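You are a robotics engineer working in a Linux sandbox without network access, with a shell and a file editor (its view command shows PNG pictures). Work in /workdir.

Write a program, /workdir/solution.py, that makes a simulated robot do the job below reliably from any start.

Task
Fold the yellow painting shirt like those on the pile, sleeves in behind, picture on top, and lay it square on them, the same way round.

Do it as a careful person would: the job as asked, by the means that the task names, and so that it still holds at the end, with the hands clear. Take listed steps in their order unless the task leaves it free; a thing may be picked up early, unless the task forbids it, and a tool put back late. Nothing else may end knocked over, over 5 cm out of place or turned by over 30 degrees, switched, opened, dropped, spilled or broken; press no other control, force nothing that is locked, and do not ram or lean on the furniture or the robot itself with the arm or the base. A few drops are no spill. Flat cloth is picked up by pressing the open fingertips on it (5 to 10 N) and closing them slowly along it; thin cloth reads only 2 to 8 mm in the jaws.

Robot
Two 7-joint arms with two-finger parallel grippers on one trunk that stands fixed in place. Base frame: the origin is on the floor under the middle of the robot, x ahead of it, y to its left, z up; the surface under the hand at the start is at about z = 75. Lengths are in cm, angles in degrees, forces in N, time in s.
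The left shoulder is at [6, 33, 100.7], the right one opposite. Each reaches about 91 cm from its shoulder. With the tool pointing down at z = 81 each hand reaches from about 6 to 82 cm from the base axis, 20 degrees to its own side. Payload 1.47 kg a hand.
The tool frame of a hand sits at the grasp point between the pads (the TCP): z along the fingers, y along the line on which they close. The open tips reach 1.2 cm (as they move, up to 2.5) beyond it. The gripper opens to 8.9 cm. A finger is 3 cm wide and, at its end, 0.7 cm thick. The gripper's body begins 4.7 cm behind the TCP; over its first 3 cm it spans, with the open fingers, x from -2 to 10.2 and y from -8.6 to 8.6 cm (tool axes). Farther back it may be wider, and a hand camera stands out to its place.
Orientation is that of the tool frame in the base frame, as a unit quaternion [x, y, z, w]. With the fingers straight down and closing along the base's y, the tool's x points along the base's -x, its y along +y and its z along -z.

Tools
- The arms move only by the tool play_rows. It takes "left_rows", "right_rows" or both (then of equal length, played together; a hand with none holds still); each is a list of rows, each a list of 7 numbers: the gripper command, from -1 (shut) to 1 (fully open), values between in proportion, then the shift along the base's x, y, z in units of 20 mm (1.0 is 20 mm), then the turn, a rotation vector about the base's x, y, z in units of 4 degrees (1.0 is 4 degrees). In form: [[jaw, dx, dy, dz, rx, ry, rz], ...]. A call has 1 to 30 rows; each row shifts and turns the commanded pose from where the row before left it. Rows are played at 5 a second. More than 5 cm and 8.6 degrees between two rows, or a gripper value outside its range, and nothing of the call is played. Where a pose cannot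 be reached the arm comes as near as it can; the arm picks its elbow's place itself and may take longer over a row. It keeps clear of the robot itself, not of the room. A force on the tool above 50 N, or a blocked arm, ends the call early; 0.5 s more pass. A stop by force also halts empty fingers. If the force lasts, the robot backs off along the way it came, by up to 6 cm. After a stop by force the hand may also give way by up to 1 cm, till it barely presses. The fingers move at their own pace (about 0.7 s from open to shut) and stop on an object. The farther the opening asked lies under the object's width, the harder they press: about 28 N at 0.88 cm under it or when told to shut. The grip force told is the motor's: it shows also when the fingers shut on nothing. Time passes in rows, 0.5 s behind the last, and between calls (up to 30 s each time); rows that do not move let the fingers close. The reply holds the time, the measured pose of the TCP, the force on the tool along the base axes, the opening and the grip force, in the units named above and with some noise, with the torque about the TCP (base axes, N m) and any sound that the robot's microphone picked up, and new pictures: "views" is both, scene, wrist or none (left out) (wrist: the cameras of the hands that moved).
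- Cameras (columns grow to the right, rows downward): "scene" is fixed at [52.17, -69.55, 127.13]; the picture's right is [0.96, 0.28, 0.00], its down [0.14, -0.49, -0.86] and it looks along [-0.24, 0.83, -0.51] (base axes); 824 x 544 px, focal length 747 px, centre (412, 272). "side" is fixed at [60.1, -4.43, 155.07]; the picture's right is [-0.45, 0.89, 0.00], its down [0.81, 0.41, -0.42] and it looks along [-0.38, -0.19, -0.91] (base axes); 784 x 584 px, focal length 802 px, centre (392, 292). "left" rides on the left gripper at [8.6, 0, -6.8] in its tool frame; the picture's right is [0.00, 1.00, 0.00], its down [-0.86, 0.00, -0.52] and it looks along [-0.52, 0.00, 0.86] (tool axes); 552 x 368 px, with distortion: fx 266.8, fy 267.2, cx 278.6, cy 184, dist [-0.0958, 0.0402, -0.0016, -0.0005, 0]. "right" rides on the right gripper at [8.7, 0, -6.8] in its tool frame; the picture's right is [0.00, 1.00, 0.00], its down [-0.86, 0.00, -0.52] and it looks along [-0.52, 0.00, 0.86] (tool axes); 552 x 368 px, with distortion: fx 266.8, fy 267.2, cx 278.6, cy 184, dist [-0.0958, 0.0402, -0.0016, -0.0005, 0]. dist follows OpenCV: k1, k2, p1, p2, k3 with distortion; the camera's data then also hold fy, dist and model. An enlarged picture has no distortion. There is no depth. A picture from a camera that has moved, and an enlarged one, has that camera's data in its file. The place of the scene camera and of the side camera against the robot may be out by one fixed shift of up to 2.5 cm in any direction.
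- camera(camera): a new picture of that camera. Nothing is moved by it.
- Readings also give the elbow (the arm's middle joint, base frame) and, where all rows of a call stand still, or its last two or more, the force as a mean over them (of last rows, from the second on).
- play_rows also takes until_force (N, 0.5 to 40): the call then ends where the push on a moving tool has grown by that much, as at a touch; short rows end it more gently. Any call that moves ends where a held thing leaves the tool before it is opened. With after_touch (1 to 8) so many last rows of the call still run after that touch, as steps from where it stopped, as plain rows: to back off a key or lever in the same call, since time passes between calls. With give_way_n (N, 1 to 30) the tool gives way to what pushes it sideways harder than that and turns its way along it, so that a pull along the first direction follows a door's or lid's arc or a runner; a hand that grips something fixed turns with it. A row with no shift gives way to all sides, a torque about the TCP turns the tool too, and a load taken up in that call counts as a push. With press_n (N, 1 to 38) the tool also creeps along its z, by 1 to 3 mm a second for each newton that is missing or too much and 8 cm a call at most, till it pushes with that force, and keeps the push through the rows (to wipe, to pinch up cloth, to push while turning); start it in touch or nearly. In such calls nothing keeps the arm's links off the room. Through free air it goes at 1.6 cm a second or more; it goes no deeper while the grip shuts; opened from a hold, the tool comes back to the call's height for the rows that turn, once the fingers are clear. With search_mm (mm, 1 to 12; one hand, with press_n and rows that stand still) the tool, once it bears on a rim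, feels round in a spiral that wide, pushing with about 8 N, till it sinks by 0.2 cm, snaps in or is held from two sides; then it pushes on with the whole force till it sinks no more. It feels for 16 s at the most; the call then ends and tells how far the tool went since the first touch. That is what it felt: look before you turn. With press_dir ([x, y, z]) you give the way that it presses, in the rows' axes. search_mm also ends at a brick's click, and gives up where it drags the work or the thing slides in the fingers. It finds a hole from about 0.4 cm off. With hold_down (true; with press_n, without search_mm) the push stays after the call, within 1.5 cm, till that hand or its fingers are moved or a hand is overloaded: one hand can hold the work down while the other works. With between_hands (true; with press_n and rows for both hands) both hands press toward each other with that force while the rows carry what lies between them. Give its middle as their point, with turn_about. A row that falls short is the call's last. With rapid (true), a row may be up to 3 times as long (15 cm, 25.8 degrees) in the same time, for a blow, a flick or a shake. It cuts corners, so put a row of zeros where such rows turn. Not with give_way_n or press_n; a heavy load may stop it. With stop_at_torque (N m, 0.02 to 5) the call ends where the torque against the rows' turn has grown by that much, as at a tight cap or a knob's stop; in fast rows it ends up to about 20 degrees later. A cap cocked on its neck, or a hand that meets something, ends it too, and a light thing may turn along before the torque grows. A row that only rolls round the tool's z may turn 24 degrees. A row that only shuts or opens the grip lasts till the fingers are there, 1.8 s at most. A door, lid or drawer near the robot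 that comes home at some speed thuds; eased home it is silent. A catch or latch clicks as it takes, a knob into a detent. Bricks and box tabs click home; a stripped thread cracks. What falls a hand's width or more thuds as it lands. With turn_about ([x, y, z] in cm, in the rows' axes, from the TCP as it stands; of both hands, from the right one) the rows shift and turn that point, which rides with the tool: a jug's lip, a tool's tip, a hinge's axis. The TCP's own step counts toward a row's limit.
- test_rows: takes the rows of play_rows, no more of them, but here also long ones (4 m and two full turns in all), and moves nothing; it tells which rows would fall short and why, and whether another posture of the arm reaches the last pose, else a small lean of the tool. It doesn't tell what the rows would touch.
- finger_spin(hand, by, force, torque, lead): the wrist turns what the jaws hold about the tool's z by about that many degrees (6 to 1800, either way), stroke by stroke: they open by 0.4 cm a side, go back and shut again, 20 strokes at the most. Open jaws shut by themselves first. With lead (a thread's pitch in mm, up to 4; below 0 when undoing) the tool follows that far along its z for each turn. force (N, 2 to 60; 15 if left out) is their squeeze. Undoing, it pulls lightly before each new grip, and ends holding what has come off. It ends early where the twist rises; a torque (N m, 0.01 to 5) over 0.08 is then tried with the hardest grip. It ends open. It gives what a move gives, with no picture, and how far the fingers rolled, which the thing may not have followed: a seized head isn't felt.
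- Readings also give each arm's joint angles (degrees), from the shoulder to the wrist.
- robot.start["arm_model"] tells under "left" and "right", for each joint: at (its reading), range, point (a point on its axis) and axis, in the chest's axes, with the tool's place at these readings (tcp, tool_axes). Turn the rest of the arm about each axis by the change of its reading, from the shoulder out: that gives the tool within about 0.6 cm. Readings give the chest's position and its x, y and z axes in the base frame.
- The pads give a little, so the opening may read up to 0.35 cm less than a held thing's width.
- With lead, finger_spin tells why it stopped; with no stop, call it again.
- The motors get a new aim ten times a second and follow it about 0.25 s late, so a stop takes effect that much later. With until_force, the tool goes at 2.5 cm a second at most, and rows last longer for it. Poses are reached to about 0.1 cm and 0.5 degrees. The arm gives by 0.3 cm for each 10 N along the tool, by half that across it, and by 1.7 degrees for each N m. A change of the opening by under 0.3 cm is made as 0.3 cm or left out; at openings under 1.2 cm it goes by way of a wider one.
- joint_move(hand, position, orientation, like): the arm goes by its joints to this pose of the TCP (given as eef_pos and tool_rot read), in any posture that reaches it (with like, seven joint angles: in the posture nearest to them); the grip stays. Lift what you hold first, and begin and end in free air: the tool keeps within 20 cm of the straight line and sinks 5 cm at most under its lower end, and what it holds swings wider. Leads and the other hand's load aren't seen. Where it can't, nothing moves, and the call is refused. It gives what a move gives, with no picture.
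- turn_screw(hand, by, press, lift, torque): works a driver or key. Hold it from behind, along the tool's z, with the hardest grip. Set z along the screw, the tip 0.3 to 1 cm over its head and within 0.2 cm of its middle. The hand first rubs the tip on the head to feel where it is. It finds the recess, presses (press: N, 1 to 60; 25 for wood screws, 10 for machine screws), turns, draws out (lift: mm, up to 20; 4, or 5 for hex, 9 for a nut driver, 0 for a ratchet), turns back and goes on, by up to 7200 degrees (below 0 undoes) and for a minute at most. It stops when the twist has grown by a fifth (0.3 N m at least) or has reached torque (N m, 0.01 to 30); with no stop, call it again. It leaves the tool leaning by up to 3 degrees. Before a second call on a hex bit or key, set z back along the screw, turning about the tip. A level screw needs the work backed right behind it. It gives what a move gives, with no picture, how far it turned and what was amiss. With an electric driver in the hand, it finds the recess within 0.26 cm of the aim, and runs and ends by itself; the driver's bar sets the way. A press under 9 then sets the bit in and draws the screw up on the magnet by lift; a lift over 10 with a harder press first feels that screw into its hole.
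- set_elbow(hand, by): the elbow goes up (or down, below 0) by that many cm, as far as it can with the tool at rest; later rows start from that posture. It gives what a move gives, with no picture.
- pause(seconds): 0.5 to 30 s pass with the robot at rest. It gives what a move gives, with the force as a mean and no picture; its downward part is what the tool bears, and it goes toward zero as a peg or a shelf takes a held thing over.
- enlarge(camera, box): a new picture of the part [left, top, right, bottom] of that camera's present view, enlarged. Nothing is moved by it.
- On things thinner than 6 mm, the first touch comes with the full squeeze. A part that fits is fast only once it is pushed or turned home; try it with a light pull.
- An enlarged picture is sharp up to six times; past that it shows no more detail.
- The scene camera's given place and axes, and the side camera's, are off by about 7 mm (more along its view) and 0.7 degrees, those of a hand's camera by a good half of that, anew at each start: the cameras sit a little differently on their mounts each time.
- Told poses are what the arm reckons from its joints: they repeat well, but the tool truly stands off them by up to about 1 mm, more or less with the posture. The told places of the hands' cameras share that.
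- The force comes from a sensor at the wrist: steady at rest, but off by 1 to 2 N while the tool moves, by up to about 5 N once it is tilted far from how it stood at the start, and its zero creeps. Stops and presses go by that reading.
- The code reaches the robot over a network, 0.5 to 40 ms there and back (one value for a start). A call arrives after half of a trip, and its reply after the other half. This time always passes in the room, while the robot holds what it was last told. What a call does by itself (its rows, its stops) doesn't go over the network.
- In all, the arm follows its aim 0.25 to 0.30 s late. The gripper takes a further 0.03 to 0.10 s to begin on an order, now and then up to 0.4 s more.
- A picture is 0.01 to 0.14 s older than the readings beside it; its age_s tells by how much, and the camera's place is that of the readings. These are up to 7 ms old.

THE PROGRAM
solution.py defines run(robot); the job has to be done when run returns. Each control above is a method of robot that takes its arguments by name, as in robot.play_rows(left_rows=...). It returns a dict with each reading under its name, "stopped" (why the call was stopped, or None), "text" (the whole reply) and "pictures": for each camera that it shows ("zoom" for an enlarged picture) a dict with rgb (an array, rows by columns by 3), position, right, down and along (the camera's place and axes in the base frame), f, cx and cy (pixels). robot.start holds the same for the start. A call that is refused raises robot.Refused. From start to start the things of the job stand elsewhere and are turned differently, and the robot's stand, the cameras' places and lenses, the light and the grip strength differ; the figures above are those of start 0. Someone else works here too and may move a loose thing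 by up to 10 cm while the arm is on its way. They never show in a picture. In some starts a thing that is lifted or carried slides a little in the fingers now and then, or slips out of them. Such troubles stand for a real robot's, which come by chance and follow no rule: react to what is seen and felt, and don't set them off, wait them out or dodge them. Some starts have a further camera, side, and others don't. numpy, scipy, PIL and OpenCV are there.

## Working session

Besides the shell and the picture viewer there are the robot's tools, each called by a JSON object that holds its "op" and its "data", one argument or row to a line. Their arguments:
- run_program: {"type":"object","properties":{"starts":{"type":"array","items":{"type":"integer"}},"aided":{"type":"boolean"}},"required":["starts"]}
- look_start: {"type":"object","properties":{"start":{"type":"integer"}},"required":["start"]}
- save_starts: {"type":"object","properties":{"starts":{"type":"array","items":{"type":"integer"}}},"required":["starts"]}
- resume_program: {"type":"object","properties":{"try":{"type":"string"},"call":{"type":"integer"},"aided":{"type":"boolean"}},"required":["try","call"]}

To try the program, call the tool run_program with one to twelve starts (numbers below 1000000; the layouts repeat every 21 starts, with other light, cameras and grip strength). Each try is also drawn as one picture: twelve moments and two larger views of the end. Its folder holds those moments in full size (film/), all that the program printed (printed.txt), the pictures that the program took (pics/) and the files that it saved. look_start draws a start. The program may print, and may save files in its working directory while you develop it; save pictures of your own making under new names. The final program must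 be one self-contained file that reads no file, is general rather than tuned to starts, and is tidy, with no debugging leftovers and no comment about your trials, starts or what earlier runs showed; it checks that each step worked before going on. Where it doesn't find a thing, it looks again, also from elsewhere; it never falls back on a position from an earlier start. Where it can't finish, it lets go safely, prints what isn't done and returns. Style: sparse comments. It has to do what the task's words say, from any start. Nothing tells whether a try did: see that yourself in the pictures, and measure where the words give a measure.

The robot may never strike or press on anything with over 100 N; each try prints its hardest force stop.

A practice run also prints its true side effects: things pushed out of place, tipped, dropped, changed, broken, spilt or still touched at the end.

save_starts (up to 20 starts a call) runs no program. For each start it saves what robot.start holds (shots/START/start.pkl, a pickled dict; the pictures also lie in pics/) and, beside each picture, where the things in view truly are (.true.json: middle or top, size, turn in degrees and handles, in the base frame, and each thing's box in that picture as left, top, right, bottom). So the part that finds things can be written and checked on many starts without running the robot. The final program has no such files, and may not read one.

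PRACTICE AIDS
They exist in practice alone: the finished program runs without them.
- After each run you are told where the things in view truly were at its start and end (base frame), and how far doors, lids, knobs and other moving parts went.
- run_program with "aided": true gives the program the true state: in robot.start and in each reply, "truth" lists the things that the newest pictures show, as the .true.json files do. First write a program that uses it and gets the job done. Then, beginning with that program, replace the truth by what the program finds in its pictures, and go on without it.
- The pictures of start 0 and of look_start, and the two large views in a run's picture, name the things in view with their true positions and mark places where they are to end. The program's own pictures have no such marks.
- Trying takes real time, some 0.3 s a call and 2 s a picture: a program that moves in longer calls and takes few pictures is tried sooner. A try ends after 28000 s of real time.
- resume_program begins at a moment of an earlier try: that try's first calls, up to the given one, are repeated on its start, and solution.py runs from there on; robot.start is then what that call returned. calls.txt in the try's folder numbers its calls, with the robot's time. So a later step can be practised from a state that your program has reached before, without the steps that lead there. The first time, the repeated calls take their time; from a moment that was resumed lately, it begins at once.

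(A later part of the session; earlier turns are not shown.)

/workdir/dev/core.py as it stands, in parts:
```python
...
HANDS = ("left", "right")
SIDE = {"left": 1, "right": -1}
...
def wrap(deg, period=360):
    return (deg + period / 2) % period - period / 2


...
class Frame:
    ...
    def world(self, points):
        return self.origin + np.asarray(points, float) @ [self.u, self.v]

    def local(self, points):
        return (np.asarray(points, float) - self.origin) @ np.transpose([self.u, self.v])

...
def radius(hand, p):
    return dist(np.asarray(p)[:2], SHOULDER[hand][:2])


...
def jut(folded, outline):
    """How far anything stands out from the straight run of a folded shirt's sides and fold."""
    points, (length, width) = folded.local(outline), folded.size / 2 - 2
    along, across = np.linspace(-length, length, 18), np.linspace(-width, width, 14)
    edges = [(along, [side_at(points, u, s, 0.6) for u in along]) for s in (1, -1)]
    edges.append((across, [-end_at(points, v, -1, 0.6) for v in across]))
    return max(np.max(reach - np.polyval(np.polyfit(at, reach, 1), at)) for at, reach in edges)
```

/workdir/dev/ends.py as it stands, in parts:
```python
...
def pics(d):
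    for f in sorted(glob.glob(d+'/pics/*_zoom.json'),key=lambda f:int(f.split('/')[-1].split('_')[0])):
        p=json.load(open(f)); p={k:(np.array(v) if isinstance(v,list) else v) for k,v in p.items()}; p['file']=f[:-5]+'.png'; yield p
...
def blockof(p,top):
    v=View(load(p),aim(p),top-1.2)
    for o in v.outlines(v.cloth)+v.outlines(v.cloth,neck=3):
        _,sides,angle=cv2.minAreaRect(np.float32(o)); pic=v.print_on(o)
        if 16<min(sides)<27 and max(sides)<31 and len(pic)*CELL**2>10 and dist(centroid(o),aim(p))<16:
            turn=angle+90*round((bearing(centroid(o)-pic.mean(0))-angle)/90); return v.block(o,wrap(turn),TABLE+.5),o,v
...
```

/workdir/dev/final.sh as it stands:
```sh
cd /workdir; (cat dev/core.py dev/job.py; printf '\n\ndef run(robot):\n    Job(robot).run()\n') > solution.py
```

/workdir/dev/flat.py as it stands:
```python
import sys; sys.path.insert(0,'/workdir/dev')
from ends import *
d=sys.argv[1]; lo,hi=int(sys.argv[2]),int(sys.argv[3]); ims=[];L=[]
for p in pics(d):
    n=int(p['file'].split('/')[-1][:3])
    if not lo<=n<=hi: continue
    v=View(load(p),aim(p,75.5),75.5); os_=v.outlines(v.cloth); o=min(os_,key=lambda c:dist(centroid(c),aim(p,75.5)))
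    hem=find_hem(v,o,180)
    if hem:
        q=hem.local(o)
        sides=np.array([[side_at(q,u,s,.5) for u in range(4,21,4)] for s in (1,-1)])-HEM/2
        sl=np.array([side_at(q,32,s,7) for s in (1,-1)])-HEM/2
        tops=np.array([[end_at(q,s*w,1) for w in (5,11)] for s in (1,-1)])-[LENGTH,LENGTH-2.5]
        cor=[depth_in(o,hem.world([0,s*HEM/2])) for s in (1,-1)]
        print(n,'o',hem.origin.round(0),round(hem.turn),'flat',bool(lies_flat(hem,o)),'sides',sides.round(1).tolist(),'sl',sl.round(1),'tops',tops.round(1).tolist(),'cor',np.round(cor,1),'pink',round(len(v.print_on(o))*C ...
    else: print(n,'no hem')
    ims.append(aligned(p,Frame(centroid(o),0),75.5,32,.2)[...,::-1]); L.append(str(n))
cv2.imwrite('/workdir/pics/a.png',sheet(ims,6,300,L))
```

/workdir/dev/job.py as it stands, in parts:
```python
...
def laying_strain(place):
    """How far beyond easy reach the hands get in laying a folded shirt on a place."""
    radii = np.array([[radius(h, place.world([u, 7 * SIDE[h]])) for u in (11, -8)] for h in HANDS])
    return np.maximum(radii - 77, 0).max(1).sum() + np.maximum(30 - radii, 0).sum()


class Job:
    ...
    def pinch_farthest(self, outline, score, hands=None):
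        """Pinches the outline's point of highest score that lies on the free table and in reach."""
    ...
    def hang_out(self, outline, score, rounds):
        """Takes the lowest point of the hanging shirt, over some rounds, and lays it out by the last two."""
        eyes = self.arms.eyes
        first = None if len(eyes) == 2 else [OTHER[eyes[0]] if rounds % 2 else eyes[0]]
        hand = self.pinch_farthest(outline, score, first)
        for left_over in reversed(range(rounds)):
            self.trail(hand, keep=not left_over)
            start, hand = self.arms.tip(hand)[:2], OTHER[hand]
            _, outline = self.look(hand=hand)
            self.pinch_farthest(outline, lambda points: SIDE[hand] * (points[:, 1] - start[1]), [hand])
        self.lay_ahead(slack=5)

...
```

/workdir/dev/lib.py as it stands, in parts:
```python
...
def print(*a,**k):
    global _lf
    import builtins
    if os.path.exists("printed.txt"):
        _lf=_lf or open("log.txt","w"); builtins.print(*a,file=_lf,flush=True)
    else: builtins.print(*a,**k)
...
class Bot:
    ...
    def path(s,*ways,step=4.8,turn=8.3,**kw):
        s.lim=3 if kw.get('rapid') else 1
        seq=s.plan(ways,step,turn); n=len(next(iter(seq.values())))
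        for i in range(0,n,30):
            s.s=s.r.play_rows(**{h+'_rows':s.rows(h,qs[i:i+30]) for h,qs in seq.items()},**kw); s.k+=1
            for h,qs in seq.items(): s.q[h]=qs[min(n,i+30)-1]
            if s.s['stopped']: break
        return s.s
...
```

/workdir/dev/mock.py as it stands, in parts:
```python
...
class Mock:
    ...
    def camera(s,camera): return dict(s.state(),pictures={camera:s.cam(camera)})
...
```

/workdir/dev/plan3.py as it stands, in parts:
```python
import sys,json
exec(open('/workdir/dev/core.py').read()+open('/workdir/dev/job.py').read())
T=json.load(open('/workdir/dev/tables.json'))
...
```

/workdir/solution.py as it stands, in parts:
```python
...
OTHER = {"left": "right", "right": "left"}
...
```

View /workdir/pics/a.png

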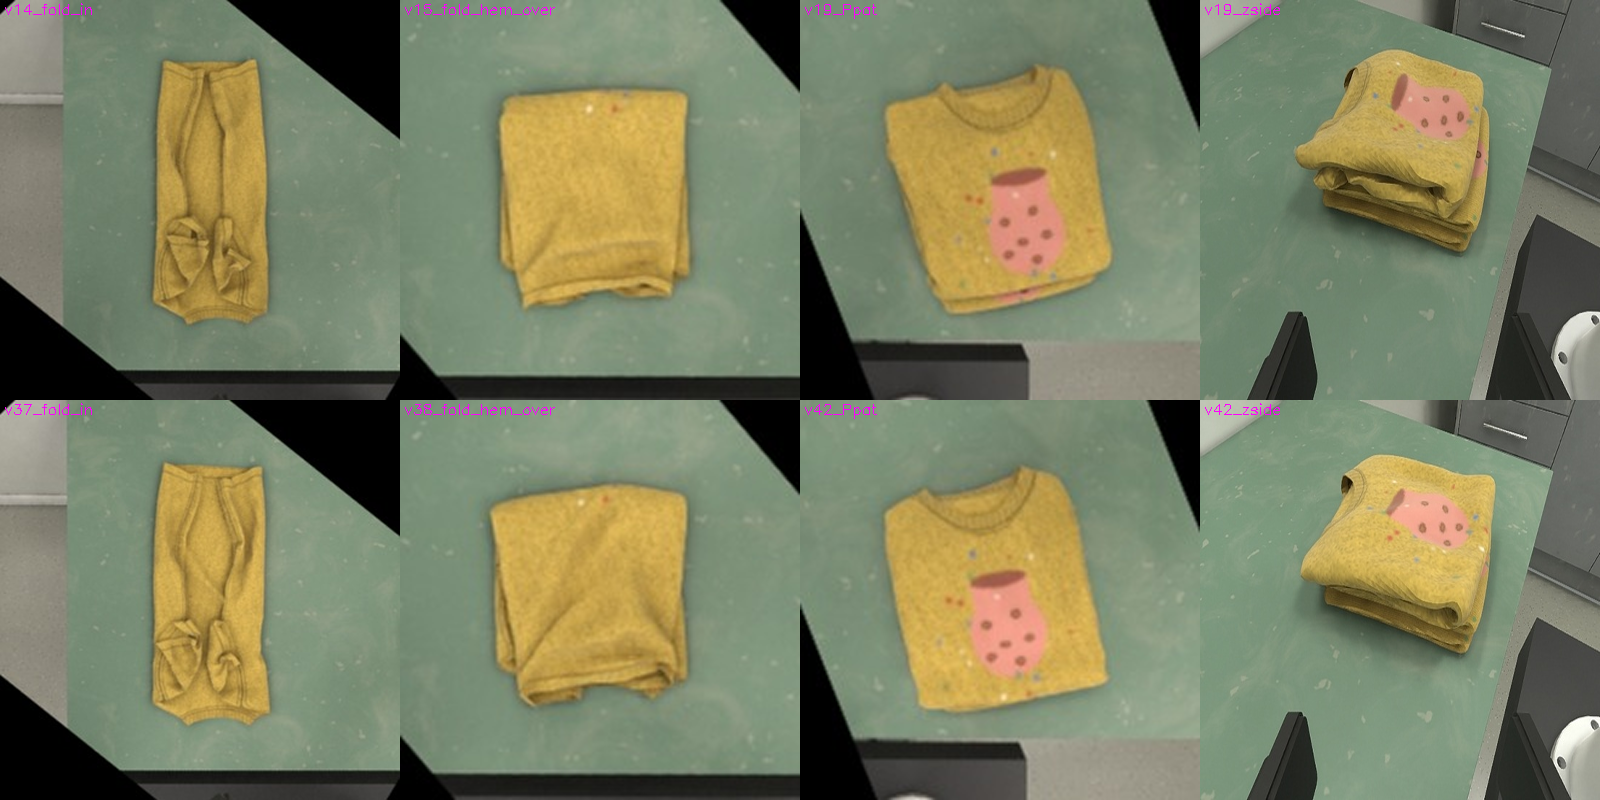

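```bash
cd /workdir; python3 - <<'E'
j=open('dev/job.py').read()
a='''    """How far beyond easy reach the hands get in laying a folded shirt on a place."""
    radii = np.array([[radius(h, place.world([u, 7 * SIDE[h]])) for u in (11, -8)] for h in HANDS])
    return np.maximum(radii - 77, 0).max(1).sum() + np.maximum(30 - radii, 0).sum()
'''
b='''    """How far beyond easy reach and easy turn the hands get in laying a folded shirt on a place."""
    radii = np.array([[radius(h, place.world([u, 7 * SIDE[h]])) for u in (11, -8)] for h in HANDS])
    turn = max(abs(wrap(place.turn)) - 38, 0)
    return np.maximum(radii - 77, 0).max(1).sum() + np.maximum(30 - radii, 0).sum() + 0.3 * turn
'''
assert a in j; open('dev/job.py','w').write(j.replace(a,b))
E
ls runs/063_start129/pics/*zoom.png | wc -l; python3 dev/flat.py runs/063_start129 20 470 | cut -c1-230
```

```text
84
24 no hem
28 no hem
40 no hem
50 no hem
62 no hem
83 no hem
92 no hem
103 no hem
112 no hem
122 no hem
132 no hem
142 no hem
160 no hem
168 no hem
178 no hem
187 no hem
197 no hem
214 no hem
221 no hem
231 no hem
240 no hem
250 no hem
266 no hem
274 no hem
284 no hem
293 no hem
303 no hem
311 no hem
320 no hem
329 no hem
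343 no hem
359 o [69. 13.] 163 flat False sides [[-0.6, 0.7, -0.7, -0.7, -1.3], [0.1, -0.2, -0.5, -0.1, -1.2]] sl [-3.6 -3.1] tops [[-7.0, -6.8], [-7.6, -10.5]] cor [-0.9  0.4] pink 0
367 no hem
378 no hem
386 no hem
396 no hem
408 no hem
418 no hem
425 no hem
436 no hem
445 no hem
461 o [79. 19.] 181 flat False sides [[-0.7, -1.4, -1.0, -0.7, -0.6], [-0.7, -0.6, -0.5, -0.2, -0.2]] sl [3.3 8.5] tops [[-0.1, 0.3], [0.3, 0.7]] cor [-0.6 -1.9] pink 62
470 o [59.  1.] 100 flat False sides [[-0.1, 0.1, -0.0, 0.1, 0.3], [0.1, -0.0, -0.0, -0.2, -0.2]] sl [3.6 3.6] tops [[-4.0, -4.8], [-3.8, -2.2]] cor [-0.9 -1.4] pink 61
```

View /workdir/pics/a.png

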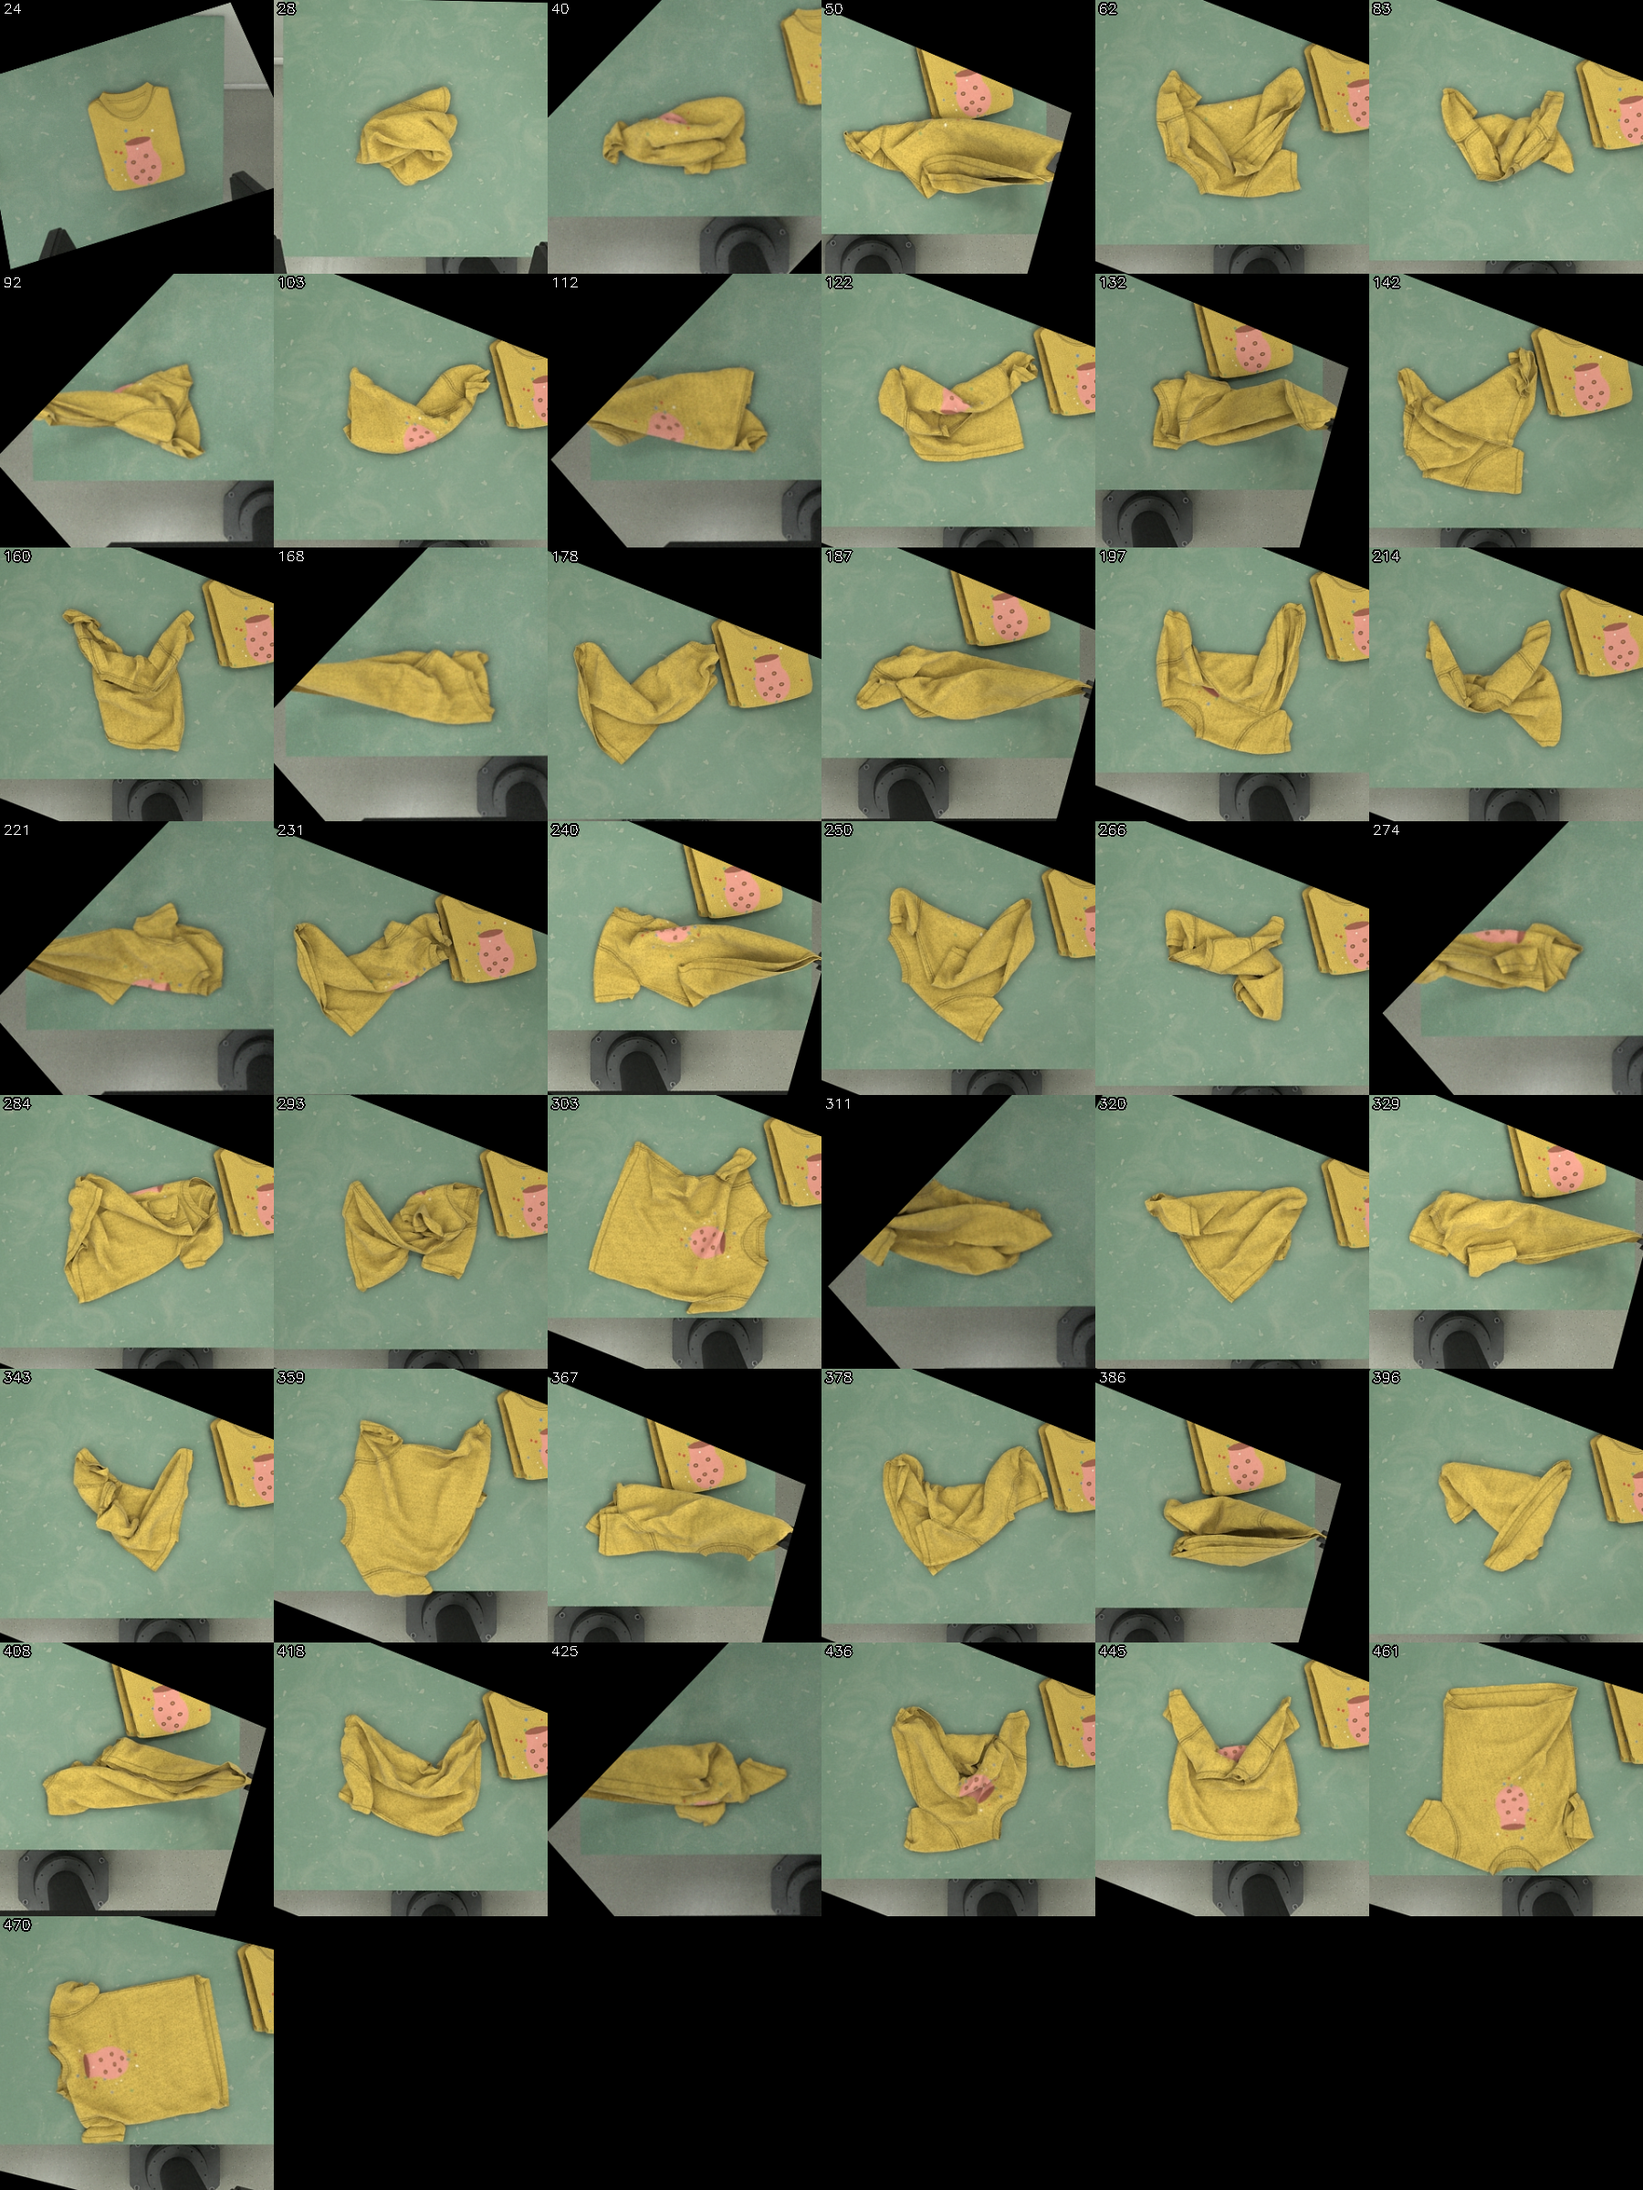

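```bash
cd /workdir; python3 - <<'E'
j=open('dev/job.py').read()
a='''        eyes = self.arms.eyes
        first = None if len(eyes) == 2 else [OTHER[eyes[0]] if rounds % 2 else eyes[0]]
        hand = self.pinch_farthest(outline, score, first)
'''
b='''        # The hand that is free in the last round needs a usable camera.
        first = [OTHER[h] if rounds % 2 else h for h in self.arms.eyes]
        hand = self.pinch_farthest(outline, score, first if len(first) == 1 else None)
'''
assert a in j; open('dev/job.py','w').write(j.replace(a,b))
E
sh dev/final.sh; diff dev/final_062.py solution.py; python3 -c "import solution"; cp solution.py dev/final_071.py
```

```text
29a30
> GLARE = 195
178,179c179,181
< def parked(hand):
<     return dict(p=np.r_[SHOULDER[hand][:2] + [32, 12 * SIDE[hand]], TABLE + 34], az=20 * SIDE[hand], lean=(0, 0))
---
> def parked(hand, wide):
>     offset = np.array([22, 31] if wide else [32, 12]) * [1, SIDE[hand]]
>     return dict(p=np.r_[SHOULDER[hand][:2] + offset, TABLE + 34], az=bearing(offset), lean=(0, 0))
202a205,210
>         self.eyes = self._usable_cameras()
> 
>     def _usable_cameras(self):
>         """The hands whose pictures are not so bright that colours wash out; one at least."""
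>         glare = {h: np.median(self.picture(h)["rgb"][..., 1]) for h in HANDS}
>         return [h for h in HANDS if glare[h] <= max(GLARE, min(glare.values()))]
295c303
<         pose = parked(hand)
---
>         pose = parked(hand, wide=hand not in self.eyes)
368,369c376,378
<     log = np.log(cv2.GaussianBlur(rgb.astype(np.float32), (0, 0), 0.8) + 4)
<     return log[..., 0] - log[..., 1], log[..., 1] - log[..., 2], log[..., 1]
---
>     red, green, blue = np.log(np.moveaxis(cv2.GaussianBlur(rgb.astype(np.float32), (0, 0), 0.8), -1, 0) + 4)
>     clipped = (red > np.log(254)) & (green < np.log(239))
>     return red - green + 0.06 * clipped, green - blue, green
395c404
<         self.pink = self.cloth & (red > 0.4) & (yellow < 0.2)
---
>         self.pink = self.cloth & (red > 0.36) & (yellow < 0.2)
574c583
<     """How far beyond easy reach the hands get in laying a folded shirt on a place."""
---
>     """How far beyond easy reach and easy turn the hands get in laying a folded shirt on a place."""
576c585,586
<     return np.maximum(radii - 77, 0).max(1).sum() + np.maximum(30 - radii, 0).sum()
---
>     turn = max(abs(wrap(place.turn)) - 38, 0)
>     return np.maximum(radii - 77, 0).max(1).sum() + np.maximum(30 - radii, 0).sum() + 0.3 * turn
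590,591c600,604
<         self.arms.fly({h: viewing_pose(h, np.array([x, 28.0 * SIDE[h]]), height) for h in HANDS})
<         return [View(self.arms.picture(h), (55, 0), TABLE, 90) for h in HANDS]
---
>         eyes, views = self.arms.eyes, []
>         for y in (28.0,) if len(eyes) == 2 else (28.0, -40.0):
>             self.arms.fly({h: viewing_pose(h, np.array([x, y * SIDE[h]]), height) for h in eyes})
>             views += [View(self.arms.picture(h), (55, 0), TABLE, 90) for h in eyes]
>         return views
610c623
<             for spot in self.patches(views, 10):
---
>             for spot in self.patches(views, 4):
618c631
<         hand = hand or min(HANDS, key=lambda h: radius(h, where))
---
>         hand = min(self.arms.eyes, key=lambda h: (h != hand, radius(h, where)))
623c636
<         """Frame, outline and view of the folded shirts at a spot, if they show whole and alone."""
---
>         """Frame and outline of the folded shirts at a spot, and a view of their top, if they show whole and alone."""
632c645
<                     return view.block(outline, wrap(turn), TABLE + 0.5), outline, view
---
>                     return view.block(outline, wrap(turn), TABLE + 0.5), outline, View(view.pic, spot, top)
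653c666
<             for spot in self.patches(self.overview(), 10):
---
>             for spot in self.patches(self.overview(), 4):
907c920,922
<         hand = self.pinch_farthest(outline, score)
---
>         # The hand that is free in the last round needs a usable camera.
>         first = [OTHER[h] if rounds % 2 else h for h in self.arms.eyes]
>         hand = self.pinch_farthest(outline, score, first if len(first) == 1 else None)
```

{"op": "run_program", "data": {
  "starts": [399,400,401,402,403,411,415,420,423,436,444,465]
}}

```text
start 399: the program ran to its end; ended at 774 s after 361 calls; force stops 0; side effects: none; picture: runs/071_start399/film.png
truly, at the start (base frame, cm): yellow painting shirt middle [46.1, -20.8, 77.6], its own corners (two of the hem, then the upper outer ends) [[47.7, -21.8, 75.1], [45.5, -15.5, 75.1], [44.0, -11.6, 75.5], [51.2, -29.3, 75.1]], the middle of its top edge [48.2, -9.5, 75.1], 24% lying open; folded painting shirt middle [36.0, -58.2, 78.1], turned -95.0 degrees; folded painting shirt middle [37.0, -58.4, 76.0], turned -98.0 degrees
truly, at the end (base frame, cm): yellow painting shirt middle [32.7, -58.6, 80.5], its own corners (two of the hem, then the upper outer ends) [[41.7, -56.3, 80.1], [40.0, -61.9, 80.5], [36.6, -60.0, 81.0], [35.3, -58.1, 79.8]], the middle of its top edge [44.2, -60.3, 79.3], 28% lying open; folded painting shirt middle [35.4, -58.7, 78.1], turned -93.0 degrees; folded painting shirt middle [36.1, -58.6, 76.0], turned -95.0 degrees

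start 400: the program ran to its end; ended at 320 s after 152 calls; force stops 0; side effects: none; picture: runs/071_start400/film.png
truly, at the start (base frame, cm): yellow painting shirt middle [50.0, -8.1, 77.6], its own corners (two of the hem, then the upper outer ends) [[51.8, -8.5, 75.1], [47.6, -3.3, 75.1], [44.9, 0.0, 75.5], [57.5, -14.4, 75.1]], the middle of its top edge [48.3, 3.3, 75.1], 24% lying open; folded painting shirt middle [37.6, -41.8, 78.1], turned -69.0 degrees; folded painting shirt middle [38.4, -40.9, 76.0], turned -72.0 degrees
truly, at the end (base frame, cm): yellow painting shirt middle [36.7, -42.5, 80.6], its own corners (two of the hem, then the upper outer ends) [[44.2, -35.7, 79.4], [44.4, -42.9, 79.6], [40.0, -42.5, 81.6], [39.1, -40.9, 80.5]], the middle of its top edge [48.2, -39.5, 79.3], 27% lying open; folded painting shirt middle [37.5, -41.9, 78.1], turned -69.0 degrees; folded painting shirt middle [38.3, -41.0, 76.0], turned -72.0 degrees

start 401: the program ran to its end; ended at 387 s after 182 calls; force stops 0; side effects: none; picture: runs/071_start401/film.png
truly, at the start (base frame, cm): yellow painting shirt middle [65.2, -19.7, 77.6], its own corners (two of the hem, then the upper outer ends) [[66.7, -20.9, 75.1], [65.4, -14.3, 75.1], [64.6, -10.2, 75.5], [69.0, -28.8, 75.1]], the middle of its top edge [69.1, -8.8, 75.1], 24% lying open; folded painting shirt middle [53.4, -51.9, 78.1], turned -82.0 degrees; folded painting shirt middle [54.5, -50.9, 76.0], turned -85.0 degrees
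truly, at the end (base frame, cm): yellow painting shirt middle [51.3, -52.3, 80.5], its own corners (two of the hem, then the upper outer ends) [[61.3, -47.1, 80.1], [60.9, -54.6, 80.0], [51.8, -50.3, 80.1], [52.9, -55.0, 79.7]], the middle of its top edge [61.9, -52.5, 79.6], 26% lying open; folded painting shirt middle [53.5, -51.8, 78.1], turned -86.0 degrees; folded painting shirt middle [54.6, -51.3, 76.0], turned -87.0 degrees

start 402: the program ran to its end; ended at 1250 s after 558 calls; force stops 0; side effects: none; picture: runs/071_start402/film.png
truly, at the start (base frame, cm): yellow painting shirt middle [62.6, 30.8, 77.6], its own corners (two of the hem, then the upper outer ends) [[64.4, 30.5, 75.1], [60.1, 35.6, 75.1], [57.4, 38.8, 75.5], [70.3, 24.7, 75.1]], the middle of its top edge [60.6, 42.2, 75.1], 24% lying open; folded painting shirt middle [69.0, -5.6, 78.1], turned -56.0 degrees; folded painting shirt middle [69.5, -5.1, 76.0], turned -59.0 degrees
truly, at the end (base frame, cm): yellow painting shirt middle [67.4, -5.9, 80.5], its own corners (two of the hem, then the upper outer ends) [[74.8, 2.5, 79.6], [77.7, -5.9, 79.9], [68.6, -0.4, 81.4], [66.6, -3.9, 79.7]], the middle of its top edge [77.3, -1.3, 79.3], 27% lying open

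start 403: the program ran to its end; ended at 839 s after 390 calls; force stops 0; side effects: none; picture: runs/071_start403/film.png
truly, at the start (base frame, cm): yellow painting shirt middle [57.9, -21.3, 77.6], its own corners (two of the hem, then the upper outer ends) [[59.5, -22.3, 75.1], [57.3, -16.0, 75.1], [55.8, -12.0, 75.5], [63.0, -29.8, 75.1]], the middle of its top edge [60.1, -10.0, 75.1], 24% lying open; folded painting shirt middle [46.8, -56.5, 78.1], turned -83.0 degrees; folded painting shirt middle [48.0, -55.6, 76.0], turned -86.0 degrees
truly, at the end (base frame, cm): yellow painting shirt middle [45.2, -57.9, 80.5], its own corners (two of the hem, then the upper outer ends) [[56.4, -54.4, 80.4], [55.1, -62.6, 80.2], [45.1, -55.9, 81.9], [45.0, -54.3, 80.5]], the middle of its top edge [55.6, -56.7, 80.6], 26% lying open; folded painting shirt middle [46.7, -57.0, 78.1], turned -87.0 degrees; folded painting shirt middle [47.8, -56.6, 76.0], turned -88.0 degrees

start 411: the program ran to its end; ended at 880 s after 399 calls; force stops 0; side effects: none; picture: runs/071_start411/film.png
truly, at the start (base frame, cm): yellow painting shirt middle [60.1, -31.1, 77.6], its own corners (two of the hem, then the upper outer ends) [[61.7, -32.2, 75.1], [59.8, -25.8, 75.1], [58.5, -21.7, 75.5], [64.7, -39.9, 75.1]], the middle of its top edge [62.9, -19.9, 75.1], 24% lying open; folded painting shirt middle [60.4, -63.7, 78.1], turned -79.0 degrees; folded painting shirt middle [61.5, -62.5, 76.0], turned -82.0 degrees
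truly, at the end (base frame, cm): yellow painting shirt middle [58.8, -65.2, 80.6], its own corners (two of the hem, then the upper outer ends) [[68.3, -60.6, 79.5], [70.5, -65.6, 79.5], [63.7, -64.4, 80.9], [57.7, -62.9, 79.8]], the middle of its top edge [69.1, -63.0, 80.5], 26% lying open; folded painting shirt middle [60.9, -63.5, 78.1], turned -79.0 degrees

start 415: the program ran to its end; ended at 1544 s after 655 calls; force stops 0; side effects: none; picture: runs/071_start415/film.png
truly, at the start (base frame, cm): yellow painting shirt middle [67.2, -29.5, 77.6], its own corners (two of the hem, then the upper outer ends) [[69.0, -30.0, 75.1], [65.0, -24.6, 75.1], [62.5, -21.3, 75.5], [74.5, -36.2, 75.1]], the middle of its top edge [66.0, -18.1, 75.1], 24% lying open
truly, at the end (base frame, cm): yellow painting shirt middle [65.4, -63.2, 80.5], its own corners (two of the hem, then the upper outer ends) [[74.4, -61.6, 80.2], [76.3, -68.5, 79.7], [67.3, -62.0, 80.4], [66.3, -67.0, 80.0]], the middle of its top edge [76.1, -63.6, 79.4], 26% lying open

start 420: the program ran to its end; ended at 496 s after 231 calls; force stops 0; side effects: none; picture: runs/071_start420/film.png
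truly, at the start (base frame, cm): yellow painting shirt middle [46.1, -20.8, 77.6], its own corners (two of the hem, then the upper outer ends) [[47.7, -21.8, 75.1], [45.5, -15.5, 75.1], [44.0, -11.5, 75.5], [51.2, -29.3, 75.1]], the middle of its top edge [48.2, -9.5, 75.1], 24% lying open; folded painting shirt middle [36.0, -58.2, 78.1], turned -95.0 degrees; folded painting shirt middle [37.0, -58.3, 76.0], turned -98.0 degrees
truly, at the end (base frame, cm): yellow painting shirt middle [33.9, -58.7, 80.5], its own corners (two of the hem, then the upper outer ends) [[44.0, -54.8, 80.0], [43.6, -63.0, 79.9], [37.1, -61.2, 79.7], [37.2, -54.9, 80.0]], the middle of its top edge [44.5, -58.9, 79.7], 27% lying open; folded painting shirt middle [35.5, -58.3, 78.1], turned -94.0 degrees; folded painting shirt middle [36.2, -58.5, 76.0], turned -96.0 degrees

start 423: the program ran to its end; ended at 468 s after 209 calls; force stops 0; side effects: none; picture: runs/071_start423/film.png
truly, at the start (base frame, cm): yellow painting shirt middle [62.6, 30.8, 77.6], its own corners (two of the hem, then the upper outer ends) [[64.4, 30.5, 75.1], [60.1, 35.6, 75.1], [57.4, 38.8, 75.5], [70.3, 24.7, 75.1]], the middle of its top edge [60.6, 42.2, 75.1], 24% lying open; folded painting shirt middle [69.0, -5.6, 78.1], turned -56.0 degrees; folded painting shirt middle [69.5, -5.1, 76.0], turned -59.0 degrees
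truly, at the end (base frame, cm): yellow painting shirt middle [66.7, -6.8, 80.6], its own corners (two of the hem, then the upper outer ends) [[76.4, -0.6, 80.0], [78.7, -6.7, 80.0], [66.7, -6.9, 80.5], [62.5, -2.0, 80.9]], the middle of its top edge [76.0, -1.7, 80.8], 26% lying open

start 436: the program ran to its end; ended at 463 s after 199 calls; force stops 0; side effects: none; picture: runs/071_start436/film.png
truly, at the start (base frame, cm): yellow painting shirt middle [67.2, -29.5, 77.6], its own corners (two of the hem, then the upper outer ends) [[69.0, -30.0, 75.1], [65.0, -24.6, 75.1], [62.5, -21.2, 75.5], [74.5, -36.1, 75.1]], the middle of its top edge [66.0, -18.1, 75.1], 24% lying open
truly, at the end (base frame, cm): yellow painting shirt middle [65.8, -63.4, 80.5], its own corners (two of the hem, then the upper outer ends) [[77.3, -61.4, 79.6], [71.8, -69.9, 79.5], [69.0, -65.9, 80.0], [65.6, -66.4, 80.0]], the middle of its top edge [75.7, -67.9, 79.3], 29% lying open

start 444: the program ran to its end; ended at 528 s after 244 calls; force stops 0; side effects: none; picture: runs/071_start444/film.png
truly, at the start (base frame, cm): yellow painting shirt middle [62.6, 30.8, 77.6], its own corners (two of the hem, then the upper outer ends) [[64.4, 30.5, 75.1], [60.1, 35.6, 75.1], [57.4, 38.8, 75.5], [70.3, 24.7, 75.1]], the middle of its top edge [60.6, 42.2, 75.1], 24% lying open; folded painting shirt middle [69.0, -5.6, 78.1], turned -56.0 degrees; folded painting shirt middle [69.5, -5.1, 76.0], turned -59.0 degrees
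truly, at the end (base frame, cm): yellow painting shirt middle [68.0, -7.3, 80.5], its own corners (two of the hem, then the upper outer ends) [[76.3, 3.7, 80.1], [77.4, -6.3, 80.6], [68.4, -9.6, 80.2], [70.2, -7.3, 79.7]], the middle of its top edge [77.7, -2.8, 79.9], 28% lying open

start 465: the program ran to its end; ended at 497 s after 224 calls; force stops 0; side effects: none; picture: runs/071_start465/film.png
truly, at the start (base frame, cm): yellow painting shirt middle [62.6, 30.8, 77.6], its own corners (two of the hem, then the upper outer ends) [[64.4, 30.5, 75.1], [60.1, 35.6, 75.1], [57.4, 38.8, 75.5], [70.3, 24.7, 75.1]], the middle of its top edge [60.6, 42.2, 75.1], 24% lying open; folded painting shirt middle [69.0, -5.6, 78.1], turned -56.0 degrees; folded painting shirt middle [69.5, -5.1, 76.0], turned -59.0 degrees
truly, at the end (base frame, cm): yellow painting shirt middle [68.2, -6.7, 80.5], its own corners (two of the hem, then the upper outer ends) [[74.4, 0.4, 80.1], [78.5, -6.8, 79.7], [72.3, -4.2, 81.8], [69.5, -1.1, 80.9]], the middle of its top edge [77.8, -2.0, 79.3], 28% lying open
```

```bash
cd /workdir; cmp solution.py dev/final_071.py && echo same; for d in runs/071_start*; do echo "$d: $(cat $d/printed.txt | head -2)"; done; cat dev/t6.py; sed -n 1,60p dev/ends.py; python3 dev/ends.py 071 ends 6 300
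```

```text
same
runs/071_start399: 
runs/071_start400: 
runs/071_start401: 
runs/071_start402: 
runs/071_start403: 
runs/071_start411: 
runs/071_start415: 
runs/071_start420: 
runs/071_start423: 
runs/071_start436: 
runs/071_start444: 
runs/071_start465: 
import sys; sys.path.insert(0,'/workdir/dev')
from ends import *
ims=[]
for s in sys.argv[2:]:
    P=list(pics(f'/workdir/runs/{sys.argv[1]}_start{s}')); S=[p for p in P if abs(p['f']-P[0]['f'])<3]; p=S[-1]
    b=blockof(p,81); im=aligned(load(p),b[0],80.3,15,.05)[...,::-1].copy()
    for k in range(0,600,20): cv2.line(im,(k,590),(k,600),(0,0,0),1); cv2.line(im,(0,k),(10,k),(0,0,0),1)
    cv2.putText(im,s,(20,25),0,.8,(0,0,255),2); print(s,'jut',round(jut(b[0],b[1]),2),b[0].size); ims.append(im)
cv2.imwrite('/workdir/pics/a.png',np.hstack(ims))
import sys,json; sys.path.insert(0,'/workdir/dev')
from neck import *
def pics(d):
    for f in sorted(glob.glob(d+'/pics/*_zoom.json'),key=lambda f:int(f.split('/')[-1].split('_')[0])):
        p=json.load(open(f)); p={k:(np.array(v) if isinstance(v,list) else v) for k,v in p.items()}; p['file']=f[:-5]+'.png'; yield p
def load(p): p['rgb']=cv2.imread(p['file'])[...,::-1].copy(); return p
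def aim(p,z=79):
    d=p['along']+p['down']*(cv2.imread(p['file']).shape[0]/2-p['cy'])/p['f']; return (p['position']+d*(z-p['position'][2])/d[2])[:2]
def blockof(p,top):
    v=View(load(p),aim(p),top-1.2)
    for o in v.outlines(v.cloth)+v.outlines(v.cloth,neck=3):
        _,sides,angle=cv2.minAreaRect(np.float32(o)); pic=v.print_on(o)
        if 16<min(sides)<27 and max(sides)<31 and len(pic)*CELL**2>10 and dist(centroid(o),aim(p))<16:
            turn=angle+90*round((bearing(centroid(o)-pic.mean(0))-angle)/90); return v.block(o,wrap(turn),TABLE+.5),o,v
if __name__=='__main__':
  run,mode,cols,w=sys.argv[1],sys.argv[2],int(sys.argv[3]),int(sys.argv[4]); ims=[];L=[]
  for d in sorted(glob.glob(f'/workdir/runs/{run}_start*')):
    s=d.split('start')[-1]
    if sys.argv[5:] and s not in sys.argv[5:]: continue
    P=list(pics(d)); S=[p for p in P if abs(p['f']-P[0]['f'])<3]
    for p in (S if mode=='all' else [S[1],S[-1]] if mode=='ends' else P):
        b=blockof(p,81) if mode!='every' else None; F=b[0] if b else Frame(aim(p,76),0)
        ims.append(aligned(load(p),F,80.5 if b else 76,15 if b else 35,.1 if b else .2)[...,::-1]); L.append(f"{s} #{p['file'].split('/')[-1][:3]} "+(f'{F.size[0]:.1f}x{F.size[1]:.1f}' if b else ''))
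    if mode!='ends':
        while len(ims)%cols: ims.append(np.zeros((300,300,3),np.uint8)); L.append('')
  cv2.imwrite('/workdir/pics/a.png',sheet(ims,cols,w,L))
```

View /workdir/pics/a.png

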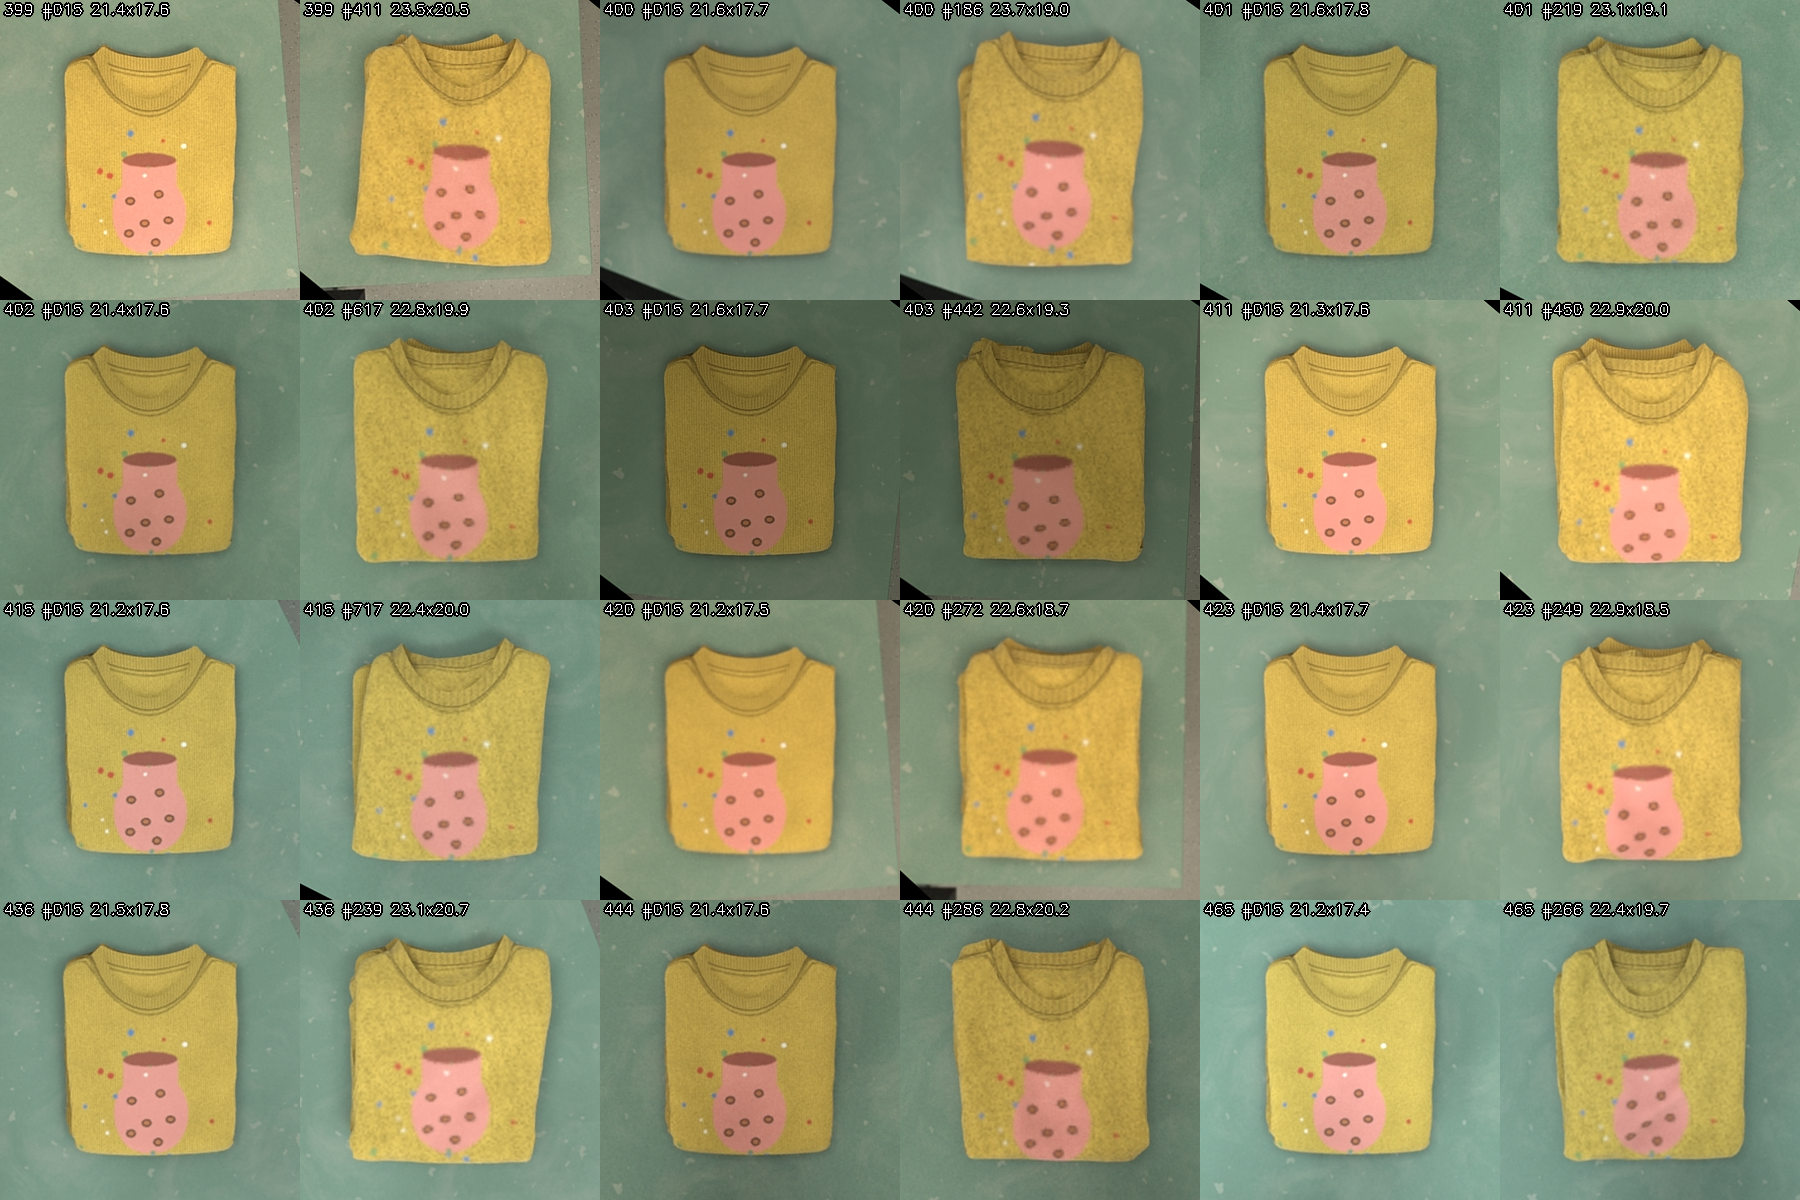

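```bash
cd /workdir; cat > dev/meas.py <<'E'
import sys; sys.path.insert(0,'/workdir/dev')
from ends import *
for d in sorted(glob.glob(f'/workdir/runs/{sys.argv[1]}_start*')):
    P=list(pics(d)); isS=[abs(p['f']-P[0]['f'])<3 for p in P]; S=[p for p,s in zip(P,isS) if s]
    seq=''
    for p,s in zip(P,isS):
        h=p['position'][2]-75
        seq+='P' if s else 'F' if h<50 else 'f' if h<61 else '.'
    pile=blockof(S[1],79.2)[0]; st,o,v=blockof(S[-1],81.7)
    last=max(i for i,c in enumerate(seq) if c=='F'); tail=[p for p,s in zip(P[last+1:],isS[last+1:]) if s]
    # bare pile before the last laying, and the stack right after it
    bare=[p for p,s in zip(P[:last+2],isS) if s]
    k=1 if seq[last-2:last]!='FP' and seq[last-3:last]!='FPP' and len(tail)>1 and seq[last-1]=='f' else 0
    b=blockof(tail[0] if k else [p for p,s in zip(P[:last],isS) if s][-1],79.2)[0]; a=blockof(tail[k],81.7)
    q=b.local(a[1]); e=np.r_[q.max(0)-pile.size/2,-q.min(0)-pile.size/2]
    print(d[-3:],'pile',pile.size.round(1),'stack-pile',(st.size-pile.size).round(1),'edges',e.round(1),'turn',round(wrap(a[0].turn-b.turn)),'jut',round(jut(st,o),1),seq)
E
python3 dev/meas.py 071
```

```text
399 pile [22.3 18.4] stack-pile [0.8 1.7] edges [-0.7  1.2  1.6  0.3] turn -5 jut 0.3 PP...........ffffFPPFP.PP..........ffffFPPPP
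400 pile [22.4 18.4] stack-pile [1.  0.2] edges [ 0.9 -0.6  0.3  0.6] turn -3 jut 0.4 PP..........ffffFPP
401 pile [22.4 18.6] stack-pile [0.2 0.2] edges [-0.8  0.2  1.  -0.2] turn 0 jut 0.3 PP..........ffffFPPFPPP
402 pile [22.3 18.3] stack-pile [0.  1.2] edges [-1.   1.1  1.  -0.1] turn 2 jut 0.2 PPP..........................ffffFPPFP..PP.............ffffFPPFP
403 pile [22.4 18.5] stack-pile [-0.3  0.7] edges [-0.5  0.3  0.4  0.1] turn -2 jut 0.2 PP..........ffffFPPFP.PP.............ffffFPPFPPP
411 pile [22.4 18.4] stack-pile [0.2 1.3] edges [-1.  -0.3  1.1  0.5] turn 0 jut 0.5 PP............ffffFPPFP.PP............ffffFPPFPPP
415 pile [22.2 18.4] stack-pile [-0.2  1.4] edges [ 0.7 -0.4 -0.4  0.6] turn 0 jut 0.2 PP..........ffffFPPFP.PP.................ffffFPPFPPP.P.............ffffFPPFPPPP
420 pile [22.3 18.2] stack-pile [-0.1  0. ] edges [-1.1  0.8  0.8  0.1] turn 3 jut 0.2 PP.............ffffFPPFPPPPP
423 pile [22.4 18.4] stack-pile [-0.  -0.2] edges [-1.1  0.1  1.  -0.3] turn 1 jut 0.2 PPP..............ffffFPPFP
436 pile [22.4 18.7] stack-pile [0.2 1.7] edges [-0.3  1.   1.4  0.3] turn 5 jut 0.3 PP............ffffFPPFPPP
444 pile [22.4 18.4] stack-pile [-0.1  1.5] edges [-0.2  0.5  0.7  0.7] turn -4 jut 0.3 PPP.................ffffFPPFP
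465 pile [22.1 18.2] stack-pile [-0.   1.2] edges [-1.   0.3  1.1  0.8] turn 2 jut 0.3 PPP...............ffffFPPFP
```

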